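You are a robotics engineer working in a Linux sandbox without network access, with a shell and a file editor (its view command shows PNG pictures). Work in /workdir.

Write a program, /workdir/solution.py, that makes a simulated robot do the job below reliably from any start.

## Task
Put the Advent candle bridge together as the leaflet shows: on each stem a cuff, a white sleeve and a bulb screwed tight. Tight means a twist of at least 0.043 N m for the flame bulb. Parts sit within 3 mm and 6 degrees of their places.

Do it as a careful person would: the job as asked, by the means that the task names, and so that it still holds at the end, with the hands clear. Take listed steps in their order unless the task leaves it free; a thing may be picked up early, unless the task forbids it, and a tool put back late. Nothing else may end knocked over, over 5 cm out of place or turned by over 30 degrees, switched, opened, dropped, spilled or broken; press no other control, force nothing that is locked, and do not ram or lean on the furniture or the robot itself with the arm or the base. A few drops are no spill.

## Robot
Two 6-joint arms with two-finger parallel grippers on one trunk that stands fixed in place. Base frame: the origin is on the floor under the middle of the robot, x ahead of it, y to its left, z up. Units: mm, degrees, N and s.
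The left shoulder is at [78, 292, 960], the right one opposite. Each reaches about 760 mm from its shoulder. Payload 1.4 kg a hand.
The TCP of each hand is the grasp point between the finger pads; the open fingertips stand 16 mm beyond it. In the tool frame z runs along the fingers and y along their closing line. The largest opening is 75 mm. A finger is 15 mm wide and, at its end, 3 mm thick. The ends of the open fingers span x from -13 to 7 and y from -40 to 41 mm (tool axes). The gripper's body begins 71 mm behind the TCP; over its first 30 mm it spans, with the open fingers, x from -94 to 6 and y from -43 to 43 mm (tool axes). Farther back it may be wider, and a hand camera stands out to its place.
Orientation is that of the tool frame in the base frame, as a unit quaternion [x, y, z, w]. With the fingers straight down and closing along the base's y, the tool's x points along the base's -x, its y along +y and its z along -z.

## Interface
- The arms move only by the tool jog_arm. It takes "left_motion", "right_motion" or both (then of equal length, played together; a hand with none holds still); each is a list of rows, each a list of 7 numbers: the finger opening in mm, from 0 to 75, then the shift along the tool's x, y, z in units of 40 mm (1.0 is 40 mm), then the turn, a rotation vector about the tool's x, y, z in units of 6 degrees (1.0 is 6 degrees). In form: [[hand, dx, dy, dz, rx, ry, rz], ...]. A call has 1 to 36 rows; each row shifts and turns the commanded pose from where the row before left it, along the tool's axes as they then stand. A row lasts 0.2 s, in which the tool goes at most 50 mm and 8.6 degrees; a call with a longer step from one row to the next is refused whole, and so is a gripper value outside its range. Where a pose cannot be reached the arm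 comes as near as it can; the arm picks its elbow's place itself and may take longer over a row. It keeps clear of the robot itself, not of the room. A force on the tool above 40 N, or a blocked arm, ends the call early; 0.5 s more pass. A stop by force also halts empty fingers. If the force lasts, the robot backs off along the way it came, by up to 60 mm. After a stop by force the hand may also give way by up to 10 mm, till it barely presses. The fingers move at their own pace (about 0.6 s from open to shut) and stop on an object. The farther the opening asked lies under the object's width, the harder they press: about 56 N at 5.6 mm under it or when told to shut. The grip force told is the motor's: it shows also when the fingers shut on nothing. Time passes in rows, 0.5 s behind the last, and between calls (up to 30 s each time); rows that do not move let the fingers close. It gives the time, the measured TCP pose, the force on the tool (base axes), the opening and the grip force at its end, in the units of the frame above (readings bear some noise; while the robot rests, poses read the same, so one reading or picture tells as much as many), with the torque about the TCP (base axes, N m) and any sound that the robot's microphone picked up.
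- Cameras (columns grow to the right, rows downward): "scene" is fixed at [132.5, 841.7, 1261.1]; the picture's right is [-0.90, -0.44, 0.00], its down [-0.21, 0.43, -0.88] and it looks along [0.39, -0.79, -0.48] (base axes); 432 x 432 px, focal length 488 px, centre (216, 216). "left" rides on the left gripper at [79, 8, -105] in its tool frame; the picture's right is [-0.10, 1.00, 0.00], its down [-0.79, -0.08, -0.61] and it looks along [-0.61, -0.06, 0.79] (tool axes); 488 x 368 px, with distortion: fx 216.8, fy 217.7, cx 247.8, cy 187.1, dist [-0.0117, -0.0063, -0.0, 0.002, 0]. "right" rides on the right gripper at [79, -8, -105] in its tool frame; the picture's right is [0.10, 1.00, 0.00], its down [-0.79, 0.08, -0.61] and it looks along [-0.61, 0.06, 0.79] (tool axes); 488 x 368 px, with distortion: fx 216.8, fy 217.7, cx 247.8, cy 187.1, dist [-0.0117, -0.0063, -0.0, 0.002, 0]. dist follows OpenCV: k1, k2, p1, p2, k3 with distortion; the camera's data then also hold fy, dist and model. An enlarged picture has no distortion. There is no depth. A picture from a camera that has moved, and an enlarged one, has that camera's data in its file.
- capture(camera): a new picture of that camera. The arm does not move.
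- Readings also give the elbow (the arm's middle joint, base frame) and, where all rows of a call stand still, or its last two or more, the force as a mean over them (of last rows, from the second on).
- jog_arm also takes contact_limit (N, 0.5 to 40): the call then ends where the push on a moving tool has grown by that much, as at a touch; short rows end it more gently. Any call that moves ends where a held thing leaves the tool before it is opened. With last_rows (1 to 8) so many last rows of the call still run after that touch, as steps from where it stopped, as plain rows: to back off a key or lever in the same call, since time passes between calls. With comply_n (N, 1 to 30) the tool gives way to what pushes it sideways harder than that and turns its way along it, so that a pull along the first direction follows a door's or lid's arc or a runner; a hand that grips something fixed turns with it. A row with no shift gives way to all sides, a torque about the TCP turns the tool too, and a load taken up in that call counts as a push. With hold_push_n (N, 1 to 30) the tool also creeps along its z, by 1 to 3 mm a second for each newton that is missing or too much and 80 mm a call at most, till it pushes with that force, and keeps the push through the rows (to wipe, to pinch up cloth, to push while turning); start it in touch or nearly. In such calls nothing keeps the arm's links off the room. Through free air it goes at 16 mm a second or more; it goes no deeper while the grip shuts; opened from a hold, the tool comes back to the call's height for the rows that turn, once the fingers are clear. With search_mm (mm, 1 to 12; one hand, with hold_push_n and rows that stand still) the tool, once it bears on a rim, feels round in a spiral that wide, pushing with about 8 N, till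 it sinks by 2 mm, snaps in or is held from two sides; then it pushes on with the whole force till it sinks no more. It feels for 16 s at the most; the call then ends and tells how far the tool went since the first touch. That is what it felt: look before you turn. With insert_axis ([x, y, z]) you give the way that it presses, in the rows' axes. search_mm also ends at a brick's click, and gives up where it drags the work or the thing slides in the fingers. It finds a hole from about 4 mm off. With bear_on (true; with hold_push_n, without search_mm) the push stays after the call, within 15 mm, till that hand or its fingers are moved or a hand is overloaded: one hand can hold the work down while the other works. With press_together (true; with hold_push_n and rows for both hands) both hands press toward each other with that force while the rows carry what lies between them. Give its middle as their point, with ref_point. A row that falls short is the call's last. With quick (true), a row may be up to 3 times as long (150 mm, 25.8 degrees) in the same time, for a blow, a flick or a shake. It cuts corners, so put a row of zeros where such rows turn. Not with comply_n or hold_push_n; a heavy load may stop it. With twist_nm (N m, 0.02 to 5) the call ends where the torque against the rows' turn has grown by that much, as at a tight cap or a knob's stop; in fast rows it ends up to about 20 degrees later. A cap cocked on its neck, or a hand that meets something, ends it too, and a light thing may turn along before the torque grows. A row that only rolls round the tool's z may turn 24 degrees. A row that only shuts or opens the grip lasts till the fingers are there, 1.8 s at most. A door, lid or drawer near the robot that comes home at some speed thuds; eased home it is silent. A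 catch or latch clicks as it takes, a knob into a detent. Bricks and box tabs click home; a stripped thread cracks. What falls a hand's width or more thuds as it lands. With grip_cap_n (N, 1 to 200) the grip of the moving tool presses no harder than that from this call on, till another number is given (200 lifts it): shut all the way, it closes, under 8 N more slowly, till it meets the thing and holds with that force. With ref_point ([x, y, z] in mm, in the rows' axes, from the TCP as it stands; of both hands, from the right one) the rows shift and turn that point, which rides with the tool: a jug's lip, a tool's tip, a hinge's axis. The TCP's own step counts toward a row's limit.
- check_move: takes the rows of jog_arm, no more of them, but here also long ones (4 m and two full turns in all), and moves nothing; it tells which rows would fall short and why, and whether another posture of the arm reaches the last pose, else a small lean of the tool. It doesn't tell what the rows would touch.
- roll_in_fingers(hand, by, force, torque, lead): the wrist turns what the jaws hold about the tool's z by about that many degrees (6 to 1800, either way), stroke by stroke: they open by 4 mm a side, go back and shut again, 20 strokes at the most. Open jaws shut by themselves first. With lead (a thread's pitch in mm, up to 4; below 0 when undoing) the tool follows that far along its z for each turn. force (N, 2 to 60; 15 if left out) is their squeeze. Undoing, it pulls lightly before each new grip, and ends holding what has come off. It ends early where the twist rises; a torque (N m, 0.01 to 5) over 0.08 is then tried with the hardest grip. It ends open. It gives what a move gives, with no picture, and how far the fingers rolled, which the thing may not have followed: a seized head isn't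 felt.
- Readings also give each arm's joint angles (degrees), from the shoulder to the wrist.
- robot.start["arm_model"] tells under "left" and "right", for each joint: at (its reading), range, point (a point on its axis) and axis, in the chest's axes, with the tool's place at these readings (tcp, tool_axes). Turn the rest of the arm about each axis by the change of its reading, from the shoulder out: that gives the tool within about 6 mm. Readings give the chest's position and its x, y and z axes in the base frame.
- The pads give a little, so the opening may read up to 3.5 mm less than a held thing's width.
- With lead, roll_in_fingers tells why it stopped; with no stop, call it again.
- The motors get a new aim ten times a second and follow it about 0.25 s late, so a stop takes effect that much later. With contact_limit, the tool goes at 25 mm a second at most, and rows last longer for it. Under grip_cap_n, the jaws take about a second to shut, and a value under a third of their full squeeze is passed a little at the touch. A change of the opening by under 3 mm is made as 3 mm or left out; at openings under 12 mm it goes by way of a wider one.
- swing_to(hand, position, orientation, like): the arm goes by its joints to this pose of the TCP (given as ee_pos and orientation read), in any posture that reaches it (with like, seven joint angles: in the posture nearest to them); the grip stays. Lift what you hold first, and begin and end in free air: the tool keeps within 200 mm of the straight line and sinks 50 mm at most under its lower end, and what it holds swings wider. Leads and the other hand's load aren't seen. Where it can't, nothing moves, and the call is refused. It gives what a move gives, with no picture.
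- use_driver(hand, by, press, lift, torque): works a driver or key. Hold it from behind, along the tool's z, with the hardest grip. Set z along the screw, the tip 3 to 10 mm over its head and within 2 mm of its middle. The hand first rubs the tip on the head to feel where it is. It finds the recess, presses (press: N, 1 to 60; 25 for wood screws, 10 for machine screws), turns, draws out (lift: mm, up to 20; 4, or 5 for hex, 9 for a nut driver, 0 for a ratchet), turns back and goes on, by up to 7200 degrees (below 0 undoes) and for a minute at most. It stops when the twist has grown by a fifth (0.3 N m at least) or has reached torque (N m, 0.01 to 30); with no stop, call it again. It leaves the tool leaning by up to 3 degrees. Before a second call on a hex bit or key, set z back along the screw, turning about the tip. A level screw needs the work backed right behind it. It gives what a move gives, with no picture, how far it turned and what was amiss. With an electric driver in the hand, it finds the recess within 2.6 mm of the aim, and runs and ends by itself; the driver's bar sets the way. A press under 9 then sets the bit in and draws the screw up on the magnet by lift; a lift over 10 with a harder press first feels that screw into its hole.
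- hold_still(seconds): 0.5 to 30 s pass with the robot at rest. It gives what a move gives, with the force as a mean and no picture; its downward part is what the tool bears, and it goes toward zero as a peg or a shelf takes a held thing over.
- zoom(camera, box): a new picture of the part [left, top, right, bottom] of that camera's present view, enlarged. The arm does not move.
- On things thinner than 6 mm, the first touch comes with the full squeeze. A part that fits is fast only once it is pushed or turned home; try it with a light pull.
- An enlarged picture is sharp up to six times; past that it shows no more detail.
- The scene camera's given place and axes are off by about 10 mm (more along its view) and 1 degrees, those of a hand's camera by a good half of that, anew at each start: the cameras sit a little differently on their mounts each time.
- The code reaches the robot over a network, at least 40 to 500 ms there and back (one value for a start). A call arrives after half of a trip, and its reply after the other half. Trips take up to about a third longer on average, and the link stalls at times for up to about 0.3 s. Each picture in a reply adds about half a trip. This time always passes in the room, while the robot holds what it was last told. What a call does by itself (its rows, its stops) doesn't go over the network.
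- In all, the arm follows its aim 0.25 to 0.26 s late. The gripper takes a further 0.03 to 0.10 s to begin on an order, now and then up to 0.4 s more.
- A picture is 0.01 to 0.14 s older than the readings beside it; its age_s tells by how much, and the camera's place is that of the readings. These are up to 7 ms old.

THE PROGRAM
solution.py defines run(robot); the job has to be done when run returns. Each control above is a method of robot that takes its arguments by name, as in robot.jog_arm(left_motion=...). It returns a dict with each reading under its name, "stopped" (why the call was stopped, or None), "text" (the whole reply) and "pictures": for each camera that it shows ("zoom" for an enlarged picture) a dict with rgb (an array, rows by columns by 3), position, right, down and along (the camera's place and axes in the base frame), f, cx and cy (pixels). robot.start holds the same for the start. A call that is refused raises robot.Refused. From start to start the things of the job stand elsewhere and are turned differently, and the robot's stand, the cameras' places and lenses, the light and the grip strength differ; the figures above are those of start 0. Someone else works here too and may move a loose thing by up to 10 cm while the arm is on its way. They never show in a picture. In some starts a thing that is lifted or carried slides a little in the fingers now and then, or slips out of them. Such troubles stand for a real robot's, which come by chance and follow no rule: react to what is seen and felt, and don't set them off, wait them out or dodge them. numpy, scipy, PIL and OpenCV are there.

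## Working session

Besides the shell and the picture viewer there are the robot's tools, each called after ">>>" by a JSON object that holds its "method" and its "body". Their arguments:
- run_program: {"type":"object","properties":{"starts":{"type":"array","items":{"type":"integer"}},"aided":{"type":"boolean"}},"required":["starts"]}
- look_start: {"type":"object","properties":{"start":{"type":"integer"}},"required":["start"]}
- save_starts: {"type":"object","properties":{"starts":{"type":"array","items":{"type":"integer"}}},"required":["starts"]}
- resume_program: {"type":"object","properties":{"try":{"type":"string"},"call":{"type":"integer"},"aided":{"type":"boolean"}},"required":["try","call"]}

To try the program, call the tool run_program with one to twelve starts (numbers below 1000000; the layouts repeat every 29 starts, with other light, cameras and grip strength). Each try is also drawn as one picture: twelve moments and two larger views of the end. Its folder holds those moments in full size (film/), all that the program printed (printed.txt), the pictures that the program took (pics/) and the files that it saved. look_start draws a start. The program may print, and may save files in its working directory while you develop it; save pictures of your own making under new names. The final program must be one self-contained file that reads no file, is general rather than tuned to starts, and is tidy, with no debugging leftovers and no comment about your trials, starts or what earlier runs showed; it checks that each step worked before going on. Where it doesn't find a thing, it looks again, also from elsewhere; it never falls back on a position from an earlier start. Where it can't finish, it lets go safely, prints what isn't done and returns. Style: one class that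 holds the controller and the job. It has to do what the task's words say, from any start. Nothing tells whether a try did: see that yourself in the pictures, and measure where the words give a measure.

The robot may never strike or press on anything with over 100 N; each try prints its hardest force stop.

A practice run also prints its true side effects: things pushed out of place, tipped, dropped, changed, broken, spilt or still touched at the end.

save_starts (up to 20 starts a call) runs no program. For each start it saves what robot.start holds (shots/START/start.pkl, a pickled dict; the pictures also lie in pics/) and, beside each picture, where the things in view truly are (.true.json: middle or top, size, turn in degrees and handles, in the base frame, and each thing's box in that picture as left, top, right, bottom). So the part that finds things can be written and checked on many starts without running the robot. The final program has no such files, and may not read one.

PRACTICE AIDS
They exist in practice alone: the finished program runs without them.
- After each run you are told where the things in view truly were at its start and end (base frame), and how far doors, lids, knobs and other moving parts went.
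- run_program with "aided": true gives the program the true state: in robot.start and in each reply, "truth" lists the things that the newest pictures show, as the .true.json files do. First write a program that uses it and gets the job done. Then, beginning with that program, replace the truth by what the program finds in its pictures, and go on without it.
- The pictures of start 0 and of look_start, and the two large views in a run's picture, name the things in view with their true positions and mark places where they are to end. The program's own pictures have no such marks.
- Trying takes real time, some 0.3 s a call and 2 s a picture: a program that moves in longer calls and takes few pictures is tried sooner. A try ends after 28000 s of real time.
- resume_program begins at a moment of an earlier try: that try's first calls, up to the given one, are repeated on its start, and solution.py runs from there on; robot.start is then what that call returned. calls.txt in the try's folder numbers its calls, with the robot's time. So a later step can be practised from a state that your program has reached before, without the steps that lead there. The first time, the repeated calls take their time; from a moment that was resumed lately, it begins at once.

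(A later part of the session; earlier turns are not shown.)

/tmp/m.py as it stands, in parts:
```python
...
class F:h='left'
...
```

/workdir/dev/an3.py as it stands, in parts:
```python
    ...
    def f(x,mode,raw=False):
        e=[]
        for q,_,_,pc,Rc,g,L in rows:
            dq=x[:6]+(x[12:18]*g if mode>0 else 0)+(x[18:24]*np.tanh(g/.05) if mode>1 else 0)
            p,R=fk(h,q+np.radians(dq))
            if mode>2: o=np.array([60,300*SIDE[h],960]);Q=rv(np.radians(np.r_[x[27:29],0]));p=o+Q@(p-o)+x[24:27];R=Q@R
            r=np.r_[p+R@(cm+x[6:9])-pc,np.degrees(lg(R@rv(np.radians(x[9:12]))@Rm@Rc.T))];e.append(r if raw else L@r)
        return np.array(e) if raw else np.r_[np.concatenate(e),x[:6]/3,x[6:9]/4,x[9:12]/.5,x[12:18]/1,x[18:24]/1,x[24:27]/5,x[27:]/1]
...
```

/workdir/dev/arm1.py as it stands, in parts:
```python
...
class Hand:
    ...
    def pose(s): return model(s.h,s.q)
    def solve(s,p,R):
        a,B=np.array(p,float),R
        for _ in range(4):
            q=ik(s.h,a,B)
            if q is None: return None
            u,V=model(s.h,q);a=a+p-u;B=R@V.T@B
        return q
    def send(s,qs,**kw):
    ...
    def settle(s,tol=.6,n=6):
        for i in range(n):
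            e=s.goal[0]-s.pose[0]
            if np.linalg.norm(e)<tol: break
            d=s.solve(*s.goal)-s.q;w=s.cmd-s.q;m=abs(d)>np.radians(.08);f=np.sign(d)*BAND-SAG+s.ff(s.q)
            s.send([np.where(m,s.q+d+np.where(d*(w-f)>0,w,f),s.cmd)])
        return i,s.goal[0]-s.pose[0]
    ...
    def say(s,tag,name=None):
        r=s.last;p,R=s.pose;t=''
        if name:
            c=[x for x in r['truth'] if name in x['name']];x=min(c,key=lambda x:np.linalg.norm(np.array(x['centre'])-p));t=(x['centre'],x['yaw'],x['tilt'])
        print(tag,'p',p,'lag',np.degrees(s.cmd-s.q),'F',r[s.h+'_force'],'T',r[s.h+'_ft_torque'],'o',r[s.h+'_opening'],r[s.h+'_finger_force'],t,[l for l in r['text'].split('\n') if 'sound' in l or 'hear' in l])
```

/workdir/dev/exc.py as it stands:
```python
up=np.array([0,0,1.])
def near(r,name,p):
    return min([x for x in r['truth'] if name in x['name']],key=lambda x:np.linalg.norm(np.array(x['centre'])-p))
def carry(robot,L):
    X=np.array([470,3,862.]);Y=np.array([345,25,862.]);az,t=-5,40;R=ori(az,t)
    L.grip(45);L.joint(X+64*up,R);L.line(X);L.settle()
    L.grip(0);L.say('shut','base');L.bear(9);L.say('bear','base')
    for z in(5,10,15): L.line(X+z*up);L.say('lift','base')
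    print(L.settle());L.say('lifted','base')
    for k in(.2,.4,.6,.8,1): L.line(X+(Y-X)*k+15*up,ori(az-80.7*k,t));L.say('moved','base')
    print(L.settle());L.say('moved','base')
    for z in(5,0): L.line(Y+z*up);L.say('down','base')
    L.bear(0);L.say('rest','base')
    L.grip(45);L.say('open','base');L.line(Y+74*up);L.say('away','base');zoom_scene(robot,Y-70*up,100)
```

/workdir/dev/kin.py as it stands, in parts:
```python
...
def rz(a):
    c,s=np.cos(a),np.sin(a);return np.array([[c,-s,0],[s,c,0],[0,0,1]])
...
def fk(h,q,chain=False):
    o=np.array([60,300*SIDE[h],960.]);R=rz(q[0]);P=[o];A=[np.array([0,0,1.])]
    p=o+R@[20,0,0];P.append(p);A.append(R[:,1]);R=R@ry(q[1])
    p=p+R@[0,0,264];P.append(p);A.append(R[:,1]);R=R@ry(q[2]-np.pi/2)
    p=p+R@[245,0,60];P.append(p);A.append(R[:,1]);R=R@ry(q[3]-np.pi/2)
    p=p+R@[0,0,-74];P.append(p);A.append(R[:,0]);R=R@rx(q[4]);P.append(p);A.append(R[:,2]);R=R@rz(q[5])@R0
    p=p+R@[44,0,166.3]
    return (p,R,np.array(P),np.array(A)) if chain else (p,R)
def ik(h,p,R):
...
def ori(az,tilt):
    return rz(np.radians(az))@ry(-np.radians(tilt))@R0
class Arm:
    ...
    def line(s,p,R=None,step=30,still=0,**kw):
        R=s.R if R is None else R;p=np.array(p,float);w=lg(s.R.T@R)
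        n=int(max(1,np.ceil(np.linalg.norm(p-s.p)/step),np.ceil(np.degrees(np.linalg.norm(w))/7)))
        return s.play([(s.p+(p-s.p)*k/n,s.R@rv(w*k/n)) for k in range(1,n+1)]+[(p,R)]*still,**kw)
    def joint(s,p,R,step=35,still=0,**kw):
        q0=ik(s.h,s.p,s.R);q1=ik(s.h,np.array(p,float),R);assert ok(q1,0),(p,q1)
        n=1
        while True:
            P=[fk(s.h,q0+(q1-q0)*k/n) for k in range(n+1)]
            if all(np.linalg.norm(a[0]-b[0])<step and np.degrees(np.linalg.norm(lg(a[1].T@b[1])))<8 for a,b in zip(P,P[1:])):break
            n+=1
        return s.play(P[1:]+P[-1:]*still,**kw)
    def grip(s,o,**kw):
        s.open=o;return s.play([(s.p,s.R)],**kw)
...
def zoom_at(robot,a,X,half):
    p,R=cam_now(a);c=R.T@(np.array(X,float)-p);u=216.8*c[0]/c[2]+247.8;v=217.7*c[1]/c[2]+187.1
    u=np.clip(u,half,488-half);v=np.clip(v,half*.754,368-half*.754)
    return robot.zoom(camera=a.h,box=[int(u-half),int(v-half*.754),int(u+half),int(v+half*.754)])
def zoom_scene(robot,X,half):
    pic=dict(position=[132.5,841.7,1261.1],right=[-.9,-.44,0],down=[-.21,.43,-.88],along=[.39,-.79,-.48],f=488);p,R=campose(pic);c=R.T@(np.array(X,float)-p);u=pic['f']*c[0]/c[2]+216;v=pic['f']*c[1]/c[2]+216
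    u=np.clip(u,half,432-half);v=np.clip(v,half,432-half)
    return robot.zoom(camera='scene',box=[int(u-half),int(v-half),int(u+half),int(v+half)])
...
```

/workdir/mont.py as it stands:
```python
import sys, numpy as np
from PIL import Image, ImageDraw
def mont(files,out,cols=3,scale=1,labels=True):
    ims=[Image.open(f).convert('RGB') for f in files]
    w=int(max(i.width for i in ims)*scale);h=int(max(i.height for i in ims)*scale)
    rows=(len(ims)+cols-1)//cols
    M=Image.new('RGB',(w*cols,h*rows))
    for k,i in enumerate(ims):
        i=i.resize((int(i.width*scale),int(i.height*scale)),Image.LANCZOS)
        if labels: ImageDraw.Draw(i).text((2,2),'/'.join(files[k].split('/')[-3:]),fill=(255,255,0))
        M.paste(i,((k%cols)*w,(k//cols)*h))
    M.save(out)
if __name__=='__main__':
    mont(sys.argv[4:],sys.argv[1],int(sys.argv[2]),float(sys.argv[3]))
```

>>> {"method": "resume_program", "body": {"try": "015_start0", "call": 218, "aided": true}}

```text
start 0: the program ran to its end; ended at 494 s after 120 calls; force stops 0; side effects: none; picture: runs/016_start0/film.png
truly, at the start (base frame, mm): stepped candle base middle [470.0, 3.0, 817.0], turned 171.0 degrees; candle cuff middle [430.0, 439.0, 755.0], turned 78.0 degrees; candle sleeve middle [623.0, 431.0, 775.0], turned 33.0 degrees; candle cuff middle [560.0, 360.0, 755.0], turned 99.0 degrees; candle sleeve middle [407.0, 284.0, 783.0], turned -78.0 degrees; candle cuff middle [329.0, 262.0, 754.0], turned 114.0 degrees; candle sleeve middle [452.0, 322.0, 783.0], turned -46.0 degrees; candle cuff middle [543.0, -184.0, 755.0], turned -106.0 degrees; candle sleeve middle [329.0, -376.0, 775.0], turned -4.0 degrees; candle cuff middle [553.0, -379.0, 753.0], turned 7.0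 degrees; candle sleeve middle [622.0, -249.0, 783.0], turned 76.0 degrees; flame bulb middle [509.0, 478.0, 748.0], turned 80.0 degrees; flame bulb middle [579.0, 240.0, 747.0], turned 93.0 degrees; flame bulb middle [306.0, 312.0, 748.0], turned -129.0 degrees; flame bulb middle [601.0, -145.0, 747.0], turned 126.0 degrees; flame bulb middle [415.0, -272.0, 755.0], turned 8.0 degrees
truly, at the end (base frame, mm): stepped candle base middle [345.0, 27.0, 817.0], turned 88.0 degrees; candle cuff middle [430.0, 439.0, 755.0], turned 78.0 degrees; candle sleeve middle [623.0, 431.0, 775.0], turned 33.0 degrees; candle cuff middle [560.0, 360.0, 755.0], turned 99.0 degrees; candle sleeve middle [407.0, 284.0, 783.0], turned -78.0 degrees; candle cuff middle [329.0, 262.0, 754.0], turned 114.0 degrees; candle sleeve middle [452.0, 322.0, 783.0], turned -46.0 degrees; candle cuff middle [543.0, -184.0, 755.0], turned -106.0 degrees; candle sleeve middle [329.0, -376.0, 775.0], turned -4.0 degrees; candle cuff middle [553.0, -379.0, 753.0], turned 7.0 degrees; candle sleeve middle [622.0, -249.0, 783.0], turned 76.0 degrees; flame bulb middle [509.0, 478.0, 748.0], turned 80.0 degrees; flame bulb middle [348.0, 151.0, 872.0], turned 123.0 degrees; flame bulb middle [306.0, 312.0, 748.0], turned -129.0 degrees; flame bulb middle [601.0, -145.0, 747.0], turned 126.0 degrees; flame bulb middle [415.0, -272.0, 755.0], turned 8.0 degrees
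.28 -0.27 -0.95] F [3.9, -2.9, 1.6] T [0.05, 0.06, 0.11] o 15.9 6.8 ([347.0, 151.0, 872.0], 124.0, 0) []
shut p [349.45 151.15 877.19] lag [ 0.21  0.38 -0.39 -0.33 -0.66 -0.24] F [-0.8, -0.2, -0.9] T [0.06, 0.0, 0.01] o 15.3 8.5 ([347.0, 151.0, 872.0], 124.0, 0) []
10 T [0.11 0.11 0.1  0.09 0.16 0.12 0.11 0.11 0.11 0.13] 0.115 lag -1.08 8.8
end p [348.07 149.89 877.49] lag [-0.28 -0.44  0.58 -0.19  0.45 -1.24] F [2.7, -2.1, 3.4] T [0.03, 0.02, 0.13] o 15.6 9.5 ([347.0, 151.0, 872.0], 123.0, 0) []
shut p [349.36 151.39 876.44] lag [ 0.21 -0.87 -0.5  -0.06  0.12  0.27] F [0.2, 0.2, -0.3] T [-0.03, 0.01, 0.03] o 15.3 14.8 ([347.0, 151.0, 872.0], 124.0, 0) []
15 T [0.21 0.12 0.26 0.12 0.21 0.18 0.16 0.19 0.14 0.15] 0.174 lag -1.27 14.9
end p [347.41 150.62 876.62] lag [-0.25 -0.53  0.44  1.21  0.27 -1.22] F [2.7, -2.3, 2.9] T [-0.06, 0.02, 0.15] o 15.6 16.1 ([347.0, 151.0, 872.0], 123.0, 0) []
shut p [349.43 150.65 876.6 ] lag [-0.14 -0.75 -0.62  0.12  0.06  0.03] F [0.4, 0.2, -0.4] T [-0.04, 0.0, 0.03] o 15.3 16.5 ([347.0, 151.0, 872.0], 124.0, 0) []
20 T [0.25 0.13 0.17 0.12 0.19 0.24 0.17 0.2  0.17 0.18] 0.182 lag -1.31 17.1
end p [348.   150.05 876.56] lag [-0.4  -0.6   0.59  1.18  0.68 -0.92] F [1.2, -1.0, 0.4] T [-0.04, -0.05, 0.18] o 15.3 18.1 ([348.0, 151.0, 872.0], 123.0, 0) []
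shut p [349.71 151.42 878.16] lag [ 0.14 -0.85 -0.36 -0.19  0.25 -0.27] F [0.9, -0.3, 0.5] T [-0.06, -0.04, 0.05] o 15.0 27.5 ([348.0, 151.0, 872.0], 123.0, 0) []
28 T [0.17 0.17 0.22 0.15 0.2  0.17 0.23 0.19 0.19 0.21] 0.19 lag -1.4 26.8
end p [348.29 150.01 877.81] lag [-0.61 -0.34  0.61  0.23  0.04 -1.43] F [0.9, -0.2, 0.8] T [0.03, -0.03, 0.21] o 15.3 28.3 ([348.0, 151.0, 872.0], 123.0, 0) []
shut p [348.92 150.39 876.78] lag [-0.35 -0.81 -0.49 -0.08  0.5   0.42] F [1.5, 0.2, 1.3] T [0.06, 0.0, 0.01] o 15.0 33.4 ([348.0, 151.0, 872.0], 123.0, 0) []
40 T [0.22 0.13 0.3  0.17 0.28 0.18 0.19 0.22 0.22 0.25] 0.216 lag -1.52 33.1
end p [348.75 150.36 876.7 ] lag [-0.68 -0.44  0.47  0.16  0.08 -1.64] F [2.9, 0.4, 2.2] T [0.03, 0.0, 0.25] o 15.3 33.7 ([348.0, 151.0, 872.0], 123.0, 0) []
shut p [348.17 151.1  876.1 ] lag [ 0.11 -0.77  0.15  0.14  0.21  0.49] F [3.0, -1.8, 2.0] T [0.07, 0.03, 0.02] o 15.0 56.1 ([348.0, 151.0, 872.0], 123.0, 0) []
200 T [0.31 0.18 0.33 0.22 0.36 0.29 0.23 0.33 0.37 0.44] 0.306 lag -2.23 55.9
end p [348.93 149.91 876.15] lag [-0.68 -0.88  0.91 -0.06 -0.25 -2.82] F [2.3, -2.2, 2.9] T [0.01, -0.03, 0.44] o 14.7 55.5 ([348.0, 151.0, 872.0], 123.0, 0) []
```

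```bash
cd /workdir && cut -c1-220 runs/016_start0/printed.txt | head -8
```

```text
0 T [0.03 0.03 0.05 0.07 0.03 0.04 0.04 0.06 0.03 0.05] 0.043 lag -0.59 0.0
end p [347.82 151.76 874.3 ] lag [-0.36 -0.8   0.22  0.01  0.22 -0.49] F [3.1, -0.8, 0.0] T [0.0, 0.04, 0.05] o 30.0 0.0 ([347.0, 151.0, 872.0], 124.0, 0) []
shut p [348.5  151.1  876.52] lag [ 0.14 -0.51 -0.91 -0.07 -0.34 -0.05] F [1.0, -0.5, 0.3] T [0.02, 0.04, 0.04] o 15.6 8.2 ([347.0, 151.0, 872.0], 124.0, 0) []
5 T [0.11 0.03 0.08 0.1  0.12 0.09 0.06 0.07 0.07 0.11] 0.084 lag -0.99 5.8
end p [347.6  149.84 876.41] lag [-0.31 -0.26  0.12  0.28 -0.27 -0.95] F [3.9, -2.9, 1.6] T [0.05, 0.06, 0.11] o 15.9 6.8 ([347.0, 151.0, 872.0], 124.0, 0) []
shut p [349.45 151.15 877.19] lag [ 0.21  0.38 -0.39 -0.33 -0.66 -0.24] F [-0.8, -0.2, -0.9] T [0.06, 0.0, 0.01] o 15.3 8.5 ([347.0, 151.0, 872.0], 124.0, 0) []
10 T [0.11 0.11 0.1  0.09 0.16 0.12 0.11 0.11 0.11 0.13] 0.115 lag -1.08 8.8
end p [348.07 149.89 877.49] lag [-0.28 -0.44  0.58 -0.19  0.45 -1.24] F [2.7, -2.1, 3.4] T [0.03, 0.02, 0.13] o 15.6 9.5 ([347.0, 151.0, 872.0], 123.0, 0) []
```

```bash
cd /workdir && cat > dev/ex9.py <<'EOF'
def run(robot):
    L=Hand(robot,'left');b=near(L.last,'base',0)
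    for name,C,k,op,half,dz,az in(('sleeve',np.array([407,284,783.]),1,40,35,22,-20),('cuff',np.array([430,439,755.]),2,58,7,11,10)):
        R=ori(az,15);P=C+dz*up;L.open=op;L.joint(P*[1,1,0]+[-20,0,960],R);L.line(P+30*up);L.line(P+6*up);L.settle();L.line(P);L.grip(0,grip_cap_n=15);L.say('shut',name)
        L.line(P+30*up);L.say('up',name);p,R=L.pose;c=R.T@(near(L.last,name,p)['centre']-p);zoom_at(robot,L,fk('left',L.q)[0],90)
        S=np.array(b['centre'])+rz(np.radians(b['yaw']))@[62*k,0,0];S[2]=895-20*k;R=ori(-20,15);P=S+half*up-R@c
        L.line(L.pose[0]*[1,1,0]+[-20,0,P[2]+25]);L.joint(P+25*up,R);L.line(P+4*up);L.settle();robot.capture(camera='left');zoom_at(robot,L,fk('left',L.q)[0]-25*up,90)
        for ax in(0,1):
            for o in np.arange(-4,4.1,1):
                d=np.eye(3)[ax]*o;L.line(P+d+3*up);L.settle(.5);p0=L.pose[0];L.line(P+d-7*up,step=2.5);p1=L.pose[0];t=near(L.last,name,p1)
                print(name,ax,o,p0-P,p1-P,'F',L.last['left_force'],np.array(t['centre'])-S-half*up,t['tilt'],near(L.last,'base',0)['centre']);L.line(P+d+4*up)
        L.line(P+3*up);L.settle(.5)
        for z in(-7,-20,-40,-60): L.line(P+z*up,step=5);L.say('in %d'%z,name)
        zoom_scene(robot,S-30*up,50);L.grip(op);L.say('open',name);L.line(P+20*up);L.say('away',name);zoom_scene(robot,S-30*up,50)
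EOF
cat dev/kin.py dev/arm1.py dev/exc.py dev/ex9.py > solution.py
```

```text
(no output)
```

>>> {"method": "resume_program", "body": {"try": "012_start0", "call": 37, "aided": true}}

```text
start 0: the program ran to its end; ended at 422 s after 370 calls; force stops 0; side effects: none; picture: runs/017_start0/film.png
truly, at the start (base frame, mm): stepped candle base middle [470.0, 3.0, 817.0], turned 171.0 degrees; candle cuff middle [430.0, 439.0, 755.0], turned 78.0 degrees; candle sleeve middle [623.0, 431.0, 775.0], turned 33.0 degrees; candle cuff middle [560.0, 360.0, 755.0], turned 99.0 degrees; candle sleeve middle [407.0, 284.0, 783.0], turned -78.0 degrees; candle cuff middle [329.0, 262.0, 754.0], turned 114.0 degrees; candle sleeve middle [452.0, 322.0, 783.0], turned -46.0 degrees; candle cuff middle [543.0, -184.0, 755.0], turned -106.0 degrees; candle sleeve middle [329.0, -376.0, 775.0], turned -4.0 degrees; candle cuff middle [553.0, -379.0, 753.0], turned 7.0 degrees; candle sleeve middle [622.0, -249.0, 783.0], turned 76.0 degrees; flame bulb middle [509.0, 478.0, 748.0], turned 80.0 degrees; flame bulb middle [579.0, 240.0, 747.0], turned 93.0 degrees; flame bulb middle [306.0, 312.0, 748.0], turned -129.0 degrees; flame bulb middle [601.0, -145.0, 747.0], turned 126.0 degrees; flame bulb middle [415.0, -272.0, 755.0], turned 8.0 degrees
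truly, at the end (base frame, mm): stepped candle base middle [344.0, 24.0, 817.0], turned 89.0 degrees; candle cuff middle [346.0, 148.0, 777.0], turned 56.0 degrees; candle sleeve middle [623.0, 431.0, 775.0], turned 33.0 degrees; candle cuff middle [560.0, 360.0, 755.0], turned 99.0 degrees; candle sleeve middle [345.0, 86.0, 825.0], turned -71.0 degrees; candle cuff middle [329.0, 262.0, 754.0], turned 114.0 degrees; candle sleeve middle [452.0, 322.0, 783.0], turned -46.0 degrees; candle cuff middle [543.0, -184.0, 755.0], turned -106.0 degrees; candle sleeve middle [329.0, -376.0, 775.0], turned -4.0 degrees; candle cuff middle [553.0, -379.0, 753.0], turned 7.0 degrees; candle sleeve middle [622.0, -249.0, 783.0], turned 76.0 degrees; flame bulb middle [509.0, 478.0, 748.0], turned 80.0 degrees; flame bulb middle [579.0, 240.0, 747.0], turned 93.0 degrees; flame bulb middle [306.0, 312.0, 748.0], turned -129.0 degrees; flame bulb middle [601.0, -145.0, 747.0], turned 126.0 degrees; flame bulb middle [415.0, -272.0, 755.0], turned 8.0 degrees
 -1.02 -2.72] F [-1.4, 0.5, 4.8] [-0.16 -2.98 -1.  ] 2 [344.0, 24.0, 817.0]
cuff 0 1.0 [ 2.45 -0.9   2.15] [ 2.52 -0.1  -4.08] F [1.0, 0.6, 5.6] [ 0.84 -0.98 -2.  ] 2 [344.0, 24.0, 817.0]
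cuff 0 2.0 [1.74 1.17 1.88] [ 2.04 -0.54 -4.24] F [-0.8, -0.2, 3.6] [ 0.84 -0.98 -2.  ] 2 [344.0, 24.0, 817.0]
cuff 0 3.0 [1.83 1.02 2.13] [ 3.23  0.05 -4.59] F [-0.7, 0.4, 3.1] [ 0.84 -0.98 -2.  ] 3 [344.0, 24.0, 817.0]
cuff 0 4.0 [3.65 0.25 2.85] [ 4.82  0.23 -4.31] F [-1.6, -0.3, 1.9] [ 2.84 -0.98 -2.  ] 5 [344.0, 24.0, 817.0]
cuff 1 -4.0 [ 0.18 -3.55  2.25] [ 1.52 -5.09 -3.05] F [-0.8, 0.8, 6.7] [-0.16 -4.98  0.  ] 4 [344.0, 24.0, 817.0]
cuff 1 -3.0 [ 1.4  -3.26  3.35] [ 1.64 -3.55 -3.19] F [-1.4, -1.0, 6.6] [-0.16 -4.98  0.  ] 4 [344.0, 24.0, 817.0]
cuff 1 -2.0 [-0.33 -2.24  2.86] [ 0.41 -3.6  -3.08] F [-0.3, 0.8, 5.5] [-1.16 -3.98  0.  ] 4 [344.0, 24.0, 817.0]
cuff 1 -1.0 [ 0.48 -1.1   2.96] [ 2.31  0.5  -7.6 ] F [0.7, 0.4, 0.8] [ 0.84  0.02 -5.  ] 6 [344.0, 24.0, 817.0]
cuff 1 0.0 [ 0.39 -0.7   2.25] [ 2.42 -0.9  -5.27] F [-0.4, 0.4, 2.4] [ 0.84 -0.98 -2.  ] 6 [344.0, 24.0, 817.0]
cuff 1 1.0 [2.23 0.56 3.31] [ 1.25 -0.1  -8.19] F [-0.7, 0.3, 0.5] [-0.16  0.02 -5.  ] 6 [344.0, 24.0, 817.0]
cuff 1 2.0 [2.44 0.71 2.92] [ 1.74  0.98 -7.31] F [0.9, 0.4, 1.6] [-0.16  0.02 -4.  ] 6 [344.0, 24.0, 817.0]
cuff 1 3.0 [2.21 1.45 4.03] [ 2.42  0.38 -5.91] F [1.1, -1.1, 3.6] [ 0.84  0.02 -2.  ] 6 [344.0, 24.0, 817.0]
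cuff 1 4.0 [0.42 3.98 3.16] [ 1.84  4.17 -3.46] F [0.4, 0.1, 6.3] [-0.16  3.02  0.  ] 5 [344.0, 24.0, 817.0]
in -7 p [350.95 144.88 867.28] lag [-0.17  0.49  0.5   0.02  0.27  0.35] F [-0.2, 0.2, 2.3] T [0.0, -0.02, -0.02] o 38.1 11.6 ([347.0, 147.0, 860.0], 54.0, 5) []
in -20 p [351.22 146.1  858.66] lag [-0.21  1.38  0.46 -0.38 -0.71  0.36] F [-1.1, 1.3, 6.2] T [-0.08, -0.02, -0.01] o 38.1 12.4 ([347.0, 148.0, 854.0], 55.0, 14) []
in -40 p [352.5  145.05 832.1 ] lag [-0.13  0.1   0.42  0.63 -0.86  0.34] F [0.8, -0.5, 0.1] T [0.06, -0.01, -0.04] o 36.9 13.2 ([346.0, 148.0, 844.0], 56.0, 5) []
in -60 p [353.24 145.97 812.97] lag [-0.26  0.33  0.31  0.73 -0.82  0.43] F [0.9, -0.1, 1.5] T [0.0, 0.07, 0.01] o 36.9 12.5 ([346.0, 148.0, 825.0], 56.0, 5) []
open p [352.58 145.22 813.  ] lag [-0.19  0.37  0.26  0.74 -0.65  0.33] F [-0.1, 0.2, 1.4] T [0.01, -0.05, 0.02] o 57.9 0.1 ([346.0, 148.0, 777.0], 56.0, 0) []
away p [347.57 145.81 891.08] lag [-0.19 -0.53 -1.21  1.18 -0.28  0.35] F [0.1, 0.3, -1.7] T [0.0, -0.02, -0.01] o 57.9 0.0 ([346.0, 148.0, 777.0], 56.0, 0) []
```

```bash
cd /workdir && cut -c1-190 runs/017_start0/printed.txt | head -42; python3 mont.py tmp/a.png 5 0.65 $(ls runs/017_start0/pics/*.png | tail -10)
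```

```text
shut p [405.53 284.2  803.84] lag [ 0.17  0.43 -0.   -0.12 -0.22 -0.26] F [-2.2, -1.0, 0.3] T [0.04, -0.01, 0.03] o 21.9 14.6 ([407.0, 283.0, 783.0], -78.0, 0) []
up p [405.42 284.32 833.86] lag [ 0.24 -0.75 -0.69  0.45  0.14  0.2 ] F [-1.3, -0.6, -2.7] T [-0.04, -0.08, -0.05] o 21.9 14.7 ([406.0, 284.0, 812.0], -78.0, 1) []
sleeve 0 -4.0 [-2.88 -1.64  3.89] [-2.87 -2.31 -2.31] F [0.7, -0.9, 7.6] [-2.08 -1.99  0.  ] 1 [344.0, 24.0, 817.0]
sleeve 0 -3.0 [-4.7   0.95  2.42] [-1.95 -0.6  -4.07] F [-0.1, -0.4, 2.6] [-1.08  0.01 -2.  ] 1 [344.0, 24.0, 817.0]
sleeve 0 -2.0 [-2.86  1.31  2.11] [-0.99  0.64 -3.94] F [0.0, 0.0, 1.4] [-1.08 -0.99 -2.  ] 1 [344.0, 24.0, 817.0]
sleeve 0 -1.0 [-1.41 -0.48  1.91] [-0.07 -0.75 -3.78] F [0.7, -1.4, 5.9] [ 0.92 -0.99 -2.  ] 1 [344.0, 24.0, 817.0]
sleeve 0 0.0 [0.06 0.07 3.87] [ 1.51 -0.37 -2.35] F [1.1, -0.8, 7.0] [ 1.92 -1.99  0.  ] 1 [344.0, 24.0, 817.0]
sleeve 0 1.0 [ 0.78 -0.21  2.89] [ 1.21  0.41 -3.88] F [-0.1, 0.0, 3.4] [ 0.92 -0.99 -2.  ] 1 [344.0, 24.0, 817.0]
sleeve 0 2.0 [ 4.07 -1.33  5.22] [ 3.5  -1.71 -2.32] F [0.2, 0.3, 3.1] [ 3.92 -1.99  0.  ] 0 [344.0, 24.0, 817.0]
sleeve 0 3.0 [ 2.61 -0.03  2.71] [ 3.81 -1.58 -2.35] F [1.6, -1.1, 6.8] [ 3.92 -1.99  0.  ] 0 [344.0, 24.0, 817.0]
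sleeve 0 4.0 [ 4.36 -0.19  3.17] [ 4.79 -1.3  -2.43] F [-0.1, -1.0, 4.0] [ 5.92 -0.99  0.  ] 0 [344.0, 24.0, 817.0]
sleeve 1 -4.0 [-0.01 -4.61  2.66] [ 0.35 -4.5  -2.38] F [0.6, -1.1, 4.4] [ 0.92 -4.99  0.  ] 1 [344.0, 24.0, 817.0]
sleeve 1 -3.0 [ 1.8  -3.58  3.1 ] [ 0.87 -3.91 -2.39] F [1.0, -1.3, 6.6] [ 0.92 -4.99  0.  ] 0 [344.0, 24.0, 817.0]
sleeve 1 -2.0 [ 0.03 -1.59  2.87] [ 1.61 -2.62 -2.77] F [1.1, -1.4, 6.2] [ 1.92 -3.99  0.  ] 0 [344.0, 24.0, 817.0]
sleeve 1 -1.0 [ 0.09 -1.78  2.64] [ 0.93 -2.25 -2.64] F [1.1, -1.7, 6.6] [ 1.92 -1.99  0.  ] 1 [344.0, 24.0, 817.0]
sleeve 1 0.0 [-1.23  0.32  2.39] [-0.37 -0.84 -4.11] F [0.7, 0.3, 2.8] [-0.08 -0.99 -2.  ] 1 [344.0, 24.0, 817.0]
sleeve 1 1.0 [-1.16 -0.69  2.89] [ 0.63  0.71 -4.26] F [-0.2, -0.6, 1.7] [-0.08 -0.99 -2.  ] 1 [344.0, 24.0, 817.0]
sleeve 1 2.0 [-2.02  2.17  1.63] [-0.62  2.48 -2.49] F [0.1, -1.1, 7.4] [-1.08  1.01  0.  ] 1 [344.0, 24.0, 817.0]
sleeve 1 3.0 [-0.76  4.23  2.84] [ 0.8   0.71 -6.16] F [-0.7, 0.2, 1.9] [ 0.92  0.01 -4.  ] 1 [344.0, 24.0, 817.0]
sleeve 1 4.0 [-0.44  3.85  3.7 ] [ 1.22  2.55 -6.64] F [-0.4, 0.3, 1.4] [ 0.92  1.01 -4.  ] 1 [344.0, 24.0, 817.0]
in -7 p [346.51  85.29 929.1 ] lag [ 0.11  0.08  1.57 -1.17 -0.15 -0.06] F [0.0, 0.1, 4.1] T [0.11, 0.02, 0.01] o 21.9 14.2 ([347.0, 83.0, 910.0], -78.0, 1) []
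in -20 p [353.01  82.38 920.  ] lag [-0.1   1.07  1.18  0.75 -0.66  0.49] F [-1.4, 3.2, 5.1] T [-0.02, -0.11, -0.03] o 21.9 14.5 ([353.0, 83.0, 903.0], -84.0, 14) []
in -40 p [353.82  81.98 915.47] lag [ 0.    2.84  2.43 -1.11 -1.53  0.47] F [-1.3, 1.2, 13.4] T [0.15, -0.04, -0.01] o 21.9 14.4 ([353.0, 83.0, 903.0], -85.0, 14) []
in -60 p [357.67  80.99 886.32] lag [ 0.05  1.83  1.57  0.83 -1.91  0.51] F [1.7, 0.3, 6.2] T [0.07, 0.1, -0.02] o 21.0 9.6 ([352.0, 84.0, 902.0], -86.0, 12) []
open p [347.22  84.97 870.17] lag [-0.11  0.18  0.2   0.69 -0.44  0.38] F [-0.3, -0.5, 0.1] T [-0.01, -0.04, -0.05] o 40.2 0.1 ([345.0, 86.0, 825.0], -71.0, 0) []
away p [344.6   85.56 949.16] lag [-0.11 -1.1  -0.58  0.75 -0.26  0.26] F [-1.4, 0.7, -2.3] T [-0.04, -0.09, -0.03] o 40.2 0.1 ([345.0, 86.0, 825.0], -71.0, 0) []
shut p [432.53 439.95 765.79] lag [ 0.31  0.26  0.48  0.2  -0.23 -0.26] F [-0.1, 0.5, 1.3] T [0.03, -0.01, -0.02] o 38.4 14.2 ([430.0, 439.0, 755.0], 79.0, 0) []
up p [430.25 438.85 793.15] lag [ 0.42 -1.21 -0.38  0.71  0.19  0.09] F [0.4, -0.3, -2.0] T [0.01, -0.05, -0.04] o 38.4 13.7 ([427.0, 439.0, 782.0], 80.0, 1) []
cuff 0 -4.0 [-3.93 -0.    3.04] [-1.66 -1.64 -2.27] F [0.5, 0.0, 5.4] [-3.16 -1.98 -1.  ] 2 [344.0, 24.0, 817.0]
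cuff 0 -3.0 [-4.48 -0.56 -0.04] [-3.36  0.54 -2.51] F [-0.6, -0.7, 7.7] [-5.16 -0.98 -1.  ] 2 [344.0, 24.0, 817.0]
cuff 0 -2.0 [-2.43  0.49  2.09] [-0.6  -0.19 -2.73] F [0.6, -0.5, 7.9] [-3.16 -0.98 -1.  ] 3 [344.0, 24.0, 817.0]
cuff 0 -1.0 [0.55 0.67 2.19] [ 1.33 -0.3  -3.92] F [-1.0, 0.4, 3.0] [-0.16 -0.98 -2.  ] 2 [344.0, 24.0, 817.0]
cuff 0 0.0 [ 2.06 -3.07  3.5 ] [ 2.1  -1.02 -2.72] F [-1.4, 0.5, 4.8] [-0.16 -2.98 -1.  ] 2 [344.0, 24.0, 817.0]
cuff 0 1.0 [ 2.45 -0.9   2.15] [ 2.52 -0.1  -4.08] F [1.0, 0.6, 5.6] [ 0.84 -0.98 -2.  ] 2 [344.0, 24.0, 817.0]
cuff 0 2.0 [1.74 1.17 1.88] [ 2.04 -0.54 -4.24] F [-0.8, -0.2, 3.6] [ 0.84 -0.98 -2.  ] 2 [344.0, 24.0, 817.0]
cuff 0 3.0 [1.83 1.02 2.13] [ 3.23  0.05 -4.59] F [-0.7, 0.4, 3.1] [ 0.84 -0.98 -2.  ] 3 [344.0, 24.0, 817.0]
cuff 0 4.0 [3.65 0.25 2.85] [ 4.82  0.23 -4.31] F [-1.6, -0.3, 1.9] [ 2.84 -0.98 -2.  ] 5 [344.0, 24.0, 817.0]
cuff 1 -4.0 [ 0.18 -3.55  2.25] [ 1.52 -5.09 -3.05] F [-0.8, 0.8, 6.7] [-0.16 -4.98  0.  ] 4 [344.0, 24.0, 817.0]
cuff 1 -3.0 [ 1.4  -3.26  3.35] [ 1.64 -3.55 -3.19] F [-1.4, -1.0, 6.6] [-0.16 -4.98  0.  ] 4 [344.0, 24.0, 817.0]
cuff 1 -2.0 [-0.33 -2.24  2.86] [ 0.41 -3.6  -3.08] F [-0.3, 0.8, 5.5] [-1.16 -3.98  0.  ] 4 [344.0, 24.0, 817.0]
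cuff 1 -1.0 [ 0.48 -1.1   2.96] [ 2.31  0.5  -7.6 ] F [0.7, 0.4, 0.8] [ 0.84  0.02 -5.  ] 6 [344.0, 24.0, 817.0]
cuff 1 0.0 [ 0.39 -0.7   2.25] [ 2.42 -0.9  -5.27] F [-0.4, 0.4, 2.4] [ 0.84 -0.98 -2.  ] 6 [344.0, 24.0, 817.0]
```

View /workdir/tmp/a.png

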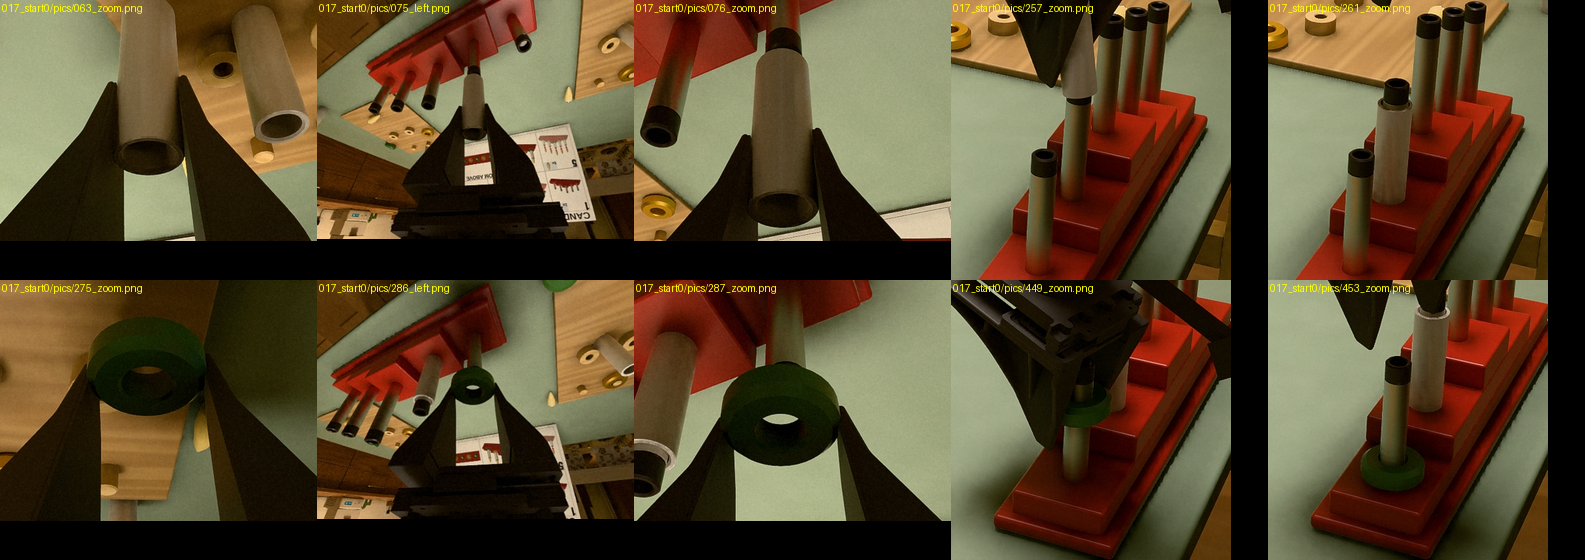

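```bash
cd /workdir
grep -n -E "zoom|capture" runs/017_start0/calls.txt | head -12
cat > dev/ex10.py <<'EOF'
def run(robot):
    L=Hand(robot,'left');R=ori(-20,15);L.open=0;rng=np.random.default_rng(0)
    p,R1=L.pose;t=near(L.last,'sleeve',p);c=R1.T@(t['centre']-p);S=np.array([345.1,86,875]);P=S+35*up-R@c+[-.3,.5,0];print(P,p)
    def depth(): return near(L.last,'sleeve',P)['centre'][2]-910
    def path(pts):
        q0=L.solve(P,R);J=np.array([L.solve(P+e,R)-q0 for e in np.eye(3)]).T;c=L.cmd.copy();L.send([c+J@d for d in pts])
    def circle(r,push): path([[r*(1-k/24)*np.cos(k*np.pi/4),r*(1-k/24)*np.sin(k*np.pi/4),-push*min(1,k/4)] for k in range(1,25)])
    def star(r,push): path([[r*(k%2)*np.cos(k*1.3),r*(k%2)*np.sin(k*1.3),-push*min(1,k/4)] for k in np.repeat(np.arange(1,15),2)])
    def twist(a,push):
        p,B=fk('left',L.cmd);o=p+B@c;L.send([ik('left',o+rz(w)@(p-o)-push*up*min(1,k/4),rz(w)@B) for k in range(1,17) for w in[np.radians(a)*np.sin(k*np.pi/4)]])
    for name,f in(('circle4',lambda:circle(4,1)),('circle7',lambda:circle(7,1)),('star5',lambda:star(5,1)),('twist10',lambda:twist(10,1))):
        for i in range(8):
            d=np.r_[rng.normal(0,.5,2),0];L.line(P+d+5*up,R);L.settle(.8,3);L.line(P+d-4*up,step=2);a=depth();p1=L.pose[0]-P
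            f();b=depth();p2=L.pose[0]-P;F=L.last['left_force'];L.line(L.pose[0]-5*up,step=2);t=near(L.last,'sleeve',P)
            print(name,p1,a,'->',p2,b,F[2],'->',L.pose[0]-P,depth(),t['tilt'],near(L.last,'base',0)['centre']);L.line(L.pose[0]*[1,1,0]+(P[2]+5)*up)
EOF
cat dev/kin.py dev/arm1.py dev/exc.py dev/ex10.py > solution.py
```

```text
51:51 59.8 s zoom
61:61 71.6 s capture
62:62 71.9 s zoom
223:223 232.2 s zoom
226:226 235.5 s zoom
239:239 253.3 s zoom
249:249 265.6 s capture
250:250 265.9 s zoom
404:404 418.6 s zoom
407:407 421.8 s zoom
```

>>> {"method": "resume_program", "body": {"try": "017_start0", "call": 60, "aided": true}}

```text
start 0: the program ran to its end; ended at 480 s after 246 calls; force stops 0; side effects: advent candle2 is still touched; picture: runs/018_start0/film.png
truly, at the start (base frame, mm): stepped candle base middle [470.0, 3.0, 817.0], turned 171.0 degrees; candle cuff middle [430.0, 439.0, 755.0], turned 78.0 degrees; candle sleeve middle [623.0, 431.0, 775.0], turned 33.0 degrees; candle cuff middle [560.0, 360.0, 755.0], turned 99.0 degrees; candle sleeve middle [407.0, 284.0, 783.0], turned -78.0 degrees; candle cuff middle [329.0, 262.0, 754.0], turned 114.0 degrees; candle sleeve middle [452.0, 322.0, 783.0], turned -46.0 degrees; candle cuff middle [543.0, -184.0, 755.0], turned -106.0 degrees; candle sleeve middle [329.0, -376.0, 775.0], turned -4.0 degrees; candle cuff middle [553.0, -379.0, 753.0], turned 7.0 degrees; candle sleeve middle [622.0, -249.0, 783.0], turned 76.0 degrees; flame bulb middle [509.0, 478.0, 748.0], turned 80.0 degrees; flame bulb middle [579.0, 240.0, 747.0], turned 93.0 degrees; flame bulb middle [306.0, 312.0, 748.0], turned -129.0 degrees; flame bulb middle [601.0, -145.0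, 747.0], turned 126.0 degrees; flame bulb middle [415.0, -272.0, 755.0], turned 8.0 degrees
truly, at the end (base frame, mm): stepped candle base middle [344.0, 24.0, 817.0], turned 89.0 degrees; candle cuff middle [430.0, 439.0, 755.0], turned 78.0 degrees; candle sleeve middle [623.0, 431.0, 775.0], turned 33.0 degrees; candle cuff middle [560.0, 360.0, 755.0], turned 99.0 degrees; candle sleeve middle [349.0, 86.0, 911.0], turned -68.0 degrees; candle cuff middle [329.0, 262.0, 754.0], turned 114.0 degrees; candle sleeve middle [452.0, 322.0, 783.0], turned -46.0 degrees; candle cuff middle [543.0, -184.0, 755.0], turned -106.0 degrees; candle sleeve middle [329.0, -376.0, 775.0], turned -4.0 degrees; candle cuff middle [553.0, -379.0, 753.0], turned 7.0 degrees; candle sleeve middle [622.0, -249.0, 783.0], turned 76.0 degrees; flame bulb middle [509.0, 478.0, 748.0], turned 80.0 degrees; flame bulb middle [579.0, 240.0, 747.0], turned 93.0 degrees; flame bulb middle [306.0, 312.0, 748.0], turned -129.0 degrees; flame bulb middle [601.0, -145.0, 747.0], turned 126.0 degrees; flame bulb middle [415.0, -272.0, 755.0], turned 8.0 degrees
11.51] -12.0 -0.6 -> [  0.45  -1.07 -14.91] -15.0 0 [344.0, 24.0, 817.0]
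circle7 [ 1.14 -0.84 -2.47] -2.0 -> [  1.13  -0.63 -11.9 ] -12.0 -1.3 -> [  0.73  -0.97 -15.35] -15.0 0 [344.0, 24.0, 817.0]
circle7 [ 0.64 -1.24 -2.52] -2.0 -> [  0.51  -0.99 -11.33] -11.0 -0.3 -> [  0.45  -1.1  -14.64] -14.0 0 [344.0, 24.0, 817.0]
circle7 [ 1.35 -0.59 -2.09] -2.0 -> [  1.24  -0.91 -11.38] -11.0 -0.9 -> [  1.63  -0.8  -15.58] -15.0 1 [344.0, 24.0, 817.0]
circle7 [ 1.58 -0.54 -5.63] -5.0 -> [  1.72  -0.76 -10.74] -11.0 -0.6 -> [  2.16  -0.44 -13.56] -13.0 2 [344.0, 24.0, 817.0]
star5 [ 1.64 -0.95 -2.02] -2.0 -> [ 1.08 -1.14 -4.36] -4.0 -0.3 -> [  2.6   -0.76 -10.77] -10.0 2 [344.0, 24.0, 817.0]
star5 [ 2.18 -0.88 -5.05] -5.0 -> [  2.31  -1.23 -12.42] -12.0 -1.5 -> [  2.18  -1.43 -15.23] -15.0 3 [344.0, 24.0, 817.0]
star5 [ 2.63 -1.86 -0.96] -1.0 -> [ 1.07 -0.95 -5.92] -6.0 -1.8 -> [  2.72  -0.37 -11.24] -11.0 2 [344.0, 24.0, 817.0]
star5 [ 2.06 -1.48 -1.91] -1.0 -> [ 1.87 -0.95 -7.22] -7.0 -0.8 -> [  2.71  -1.01 -13.11] -12.0 2 [344.0, 24.0, 817.0]
star5 [ 2.04 -0.32 -4.85] -4.0 -> [  2.11  -0.53 -11.92] -12.0 0.8 -> [  2.32  -1.04 -17.51] -17.0 2 [344.0, 24.0, 817.0]
star5 [ 4.97 -2.98 -1.09] 0.0 -> [ 5.23 -2.19 -1.27] 0.0 3.0 -> [ 6.93 -2.2  -1.4 ] -1.0 2 [344.0, 24.0, 817.0]
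star5 [ 3.56 -0.62 -2.9 ] -2.0 -> [  3.06   0.2  -12.24] -12.0 -1.0 -> [  3.05  -0.15 -17.63] -17.0 3 [344.0, 24.0, 817.0]
star5 [ 2.93 -0.67 -3.01] -2.0 -> [  2.89  -1.21 -12.53] -12.0 -0.7 -> [  3.42  -0.64 -16.63] -16.0 3 [344.0, 24.0, 817.0]
twist10 [ 3.25 -1.48 -3.37] -2.0 -> [  2.4   -1.6  -10.55] -10.0 -1.4 -> [  2.93  -1.42 -13.88] -13.0 3 [344.0, 24.0, 817.0]
twist10 [ 2.66 -2.49 -3.57] -2.0 -> [ 2.59 -2.01 -9.98] -9.0 -0.1 -> [  3.47  -1.07 -15.64] -15.0 4 [344.0, 24.0, 817.0]
twist10 [ 2.38 -1.85 -4.09] -3.0 -> [  2.42  -1.25 -10.16] -9.0 -0.6 -> [  2.74  -1.92 -16.19] -15.0 4 [344.0, 24.0, 817.0]
twist10 [ 1.74 -2.03 -0.  ] 0.0 -> [ 2.49 -2.32 -1.74] -1.0 0.0 -> [ 3.07 -2.49 -2.54] -2.0 3 [344.0, 24.0, 817.0]
twist10 [ 3.06 -1.28 -3.17] -2.0 -> [ 3.3  -0.64 -9.17] -8.0 1.0 -> [  3.21  -1.73 -14.91] -14.0 4 [344.0, 24.0, 817.0]
twist10 [ 2.68 -2.05 -3.3 ] -2.0 -> [ 2.27 -1.83 -9.37] -9.0 0.6 -> [  4.    -0.96 -15.96] -15.0 4 [344.0, 24.0, 817.0]
twist10 [ 2.58 -1.87 -2.14] -2.0 -> [ 3.45 -1.17 -4.28] -4.0 -0.7 -> [  3.66  -1.   -12.89] -12.0 4 [344.0, 24.0, 817.0]
twist10 [ 3.67 -2.29 -3.13] -2.0 -> [ 3.91 -1.66 -5.11] -5.0 -0.5 -> [  3.77  -2.42 -12.59] -12.0 5 [344.0, 24.0, 817.0]
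```

```bash
cd /workdir && cut -c1-190 runs/018_start0/printed.txt | head -12
```

```text
[343.82  87.89 930.52] [345.98  86.4  935.51]
circle4 [-0.53 -1.41 -2.41] -2.0 -> [-0.27 -0.72 -8.86] -9.0 -0.8 -> [  0.03  -0.32 -13.88] -14.0 0 [344.0, 24.0, 817.0]
circle4 [ 1.04  1.   -2.07] -2.0 -> [ 0.5   0.55 -9.32] -9.0 -0.7 -> [  1.12   0.56 -12.87] -13.0 0 [344.0, 24.0, 817.0]
circle4 [-0.49  0.07 -4.55] -4.0 -> [ 0.4  -0.16 -9.52] -10.0 0.4 -> [  0.55  -0.42 -14.15] -14.0 0 [344.0, 24.0, 817.0]
circle4 [ 0.88 -0.29 -1.99] -2.0 -> [ 0.53  0.22 -9.99] -10.0 -1.0 -> [  0.23  -0.72 -15.05] -15.0 0 [344.0, 24.0, 817.0]
circle4 [-0.03 -0.64 -1.97] -2.0 -> [-0.4  -0.53 -8.89] -9.0 0.5 -> [ -0.67  -0.78 -14.06] -14.0 0 [344.0, 24.0, 817.0]
circle4 [ 0.05 -0.45 -2.46] -2.0 -> [ -0.35  -0.33 -10.39] -11.0 0.0 -> [  0.17  -0.33 -15.22] -15.0 0 [344.0, 24.0, 817.0]
circle4 [-1.1  -0.26 -4.38] -4.0 -> [ -0.65   0.24 -10.08] -10.0 0.4 -> [ -0.17  -0.1  -15.87] -16.0 1 [344.0, 24.0, 817.0]
circle4 [-0.03 -0.33 -1.92] -2.0 -> [-0.33  0.05 -3.27] -3.0 -0.5 -> [ 0.03 -1.02 -8.69] -9.0 0 [344.0, 24.0, 817.0]
circle7 [ 0.28  1.02 -6.37] -6.0 -> [  0.68  -0.19 -11.13] -11.0 0.3 -> [  1.12   0.49 -16.94] -17.0 1 [344.0, 24.0, 817.0]
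circle7 [ 0.15 -0.17 -2.37] -2.0 -> [ -0.48  -0.69 -12.14] -12.0 -0.5 -> [  0.15  -0.97 -17.07] -17.0 1 [344.0, 24.0, 817.0]
circle7 [ 0.63  0.91 -2.8 ] -2.0 -> [  1.11   0.91 -11.81] -12.0 -0.7 -> [  0.51  -0.39 -16.13] -16.0 0 [344.0, 24.0, 817.0]
```

```bash
cd /workdir
python3 - <<'EOF'
import pickle,numpy as np
P={h:np.array([pickle.load(open(f'shots/{s}/start.pkl','rb'))[h+'_ee_pos'] for s in range(32)]) for h in('left','right')}
for h in P: print(h,P[h].min(0),P[h].max(0))
print(np.linalg.norm(P['left']-P['right'],axis=1).min())
EOF
python3 mont.py tmp/a.png 6 0.6 $(for s in 1 2 3 4 6 7 8 11 13 15 18 19 21 22 24 26 27 28; do echo shots/$s/pics/000_scene.png; done)
```

```text
left [206.7 164.7 978.8] [ 339.   515.3 1033.4]
right [ 264.3 -446.3  977.3] [ 315.8   -9.1 1029.8]
209.31321028544758
```

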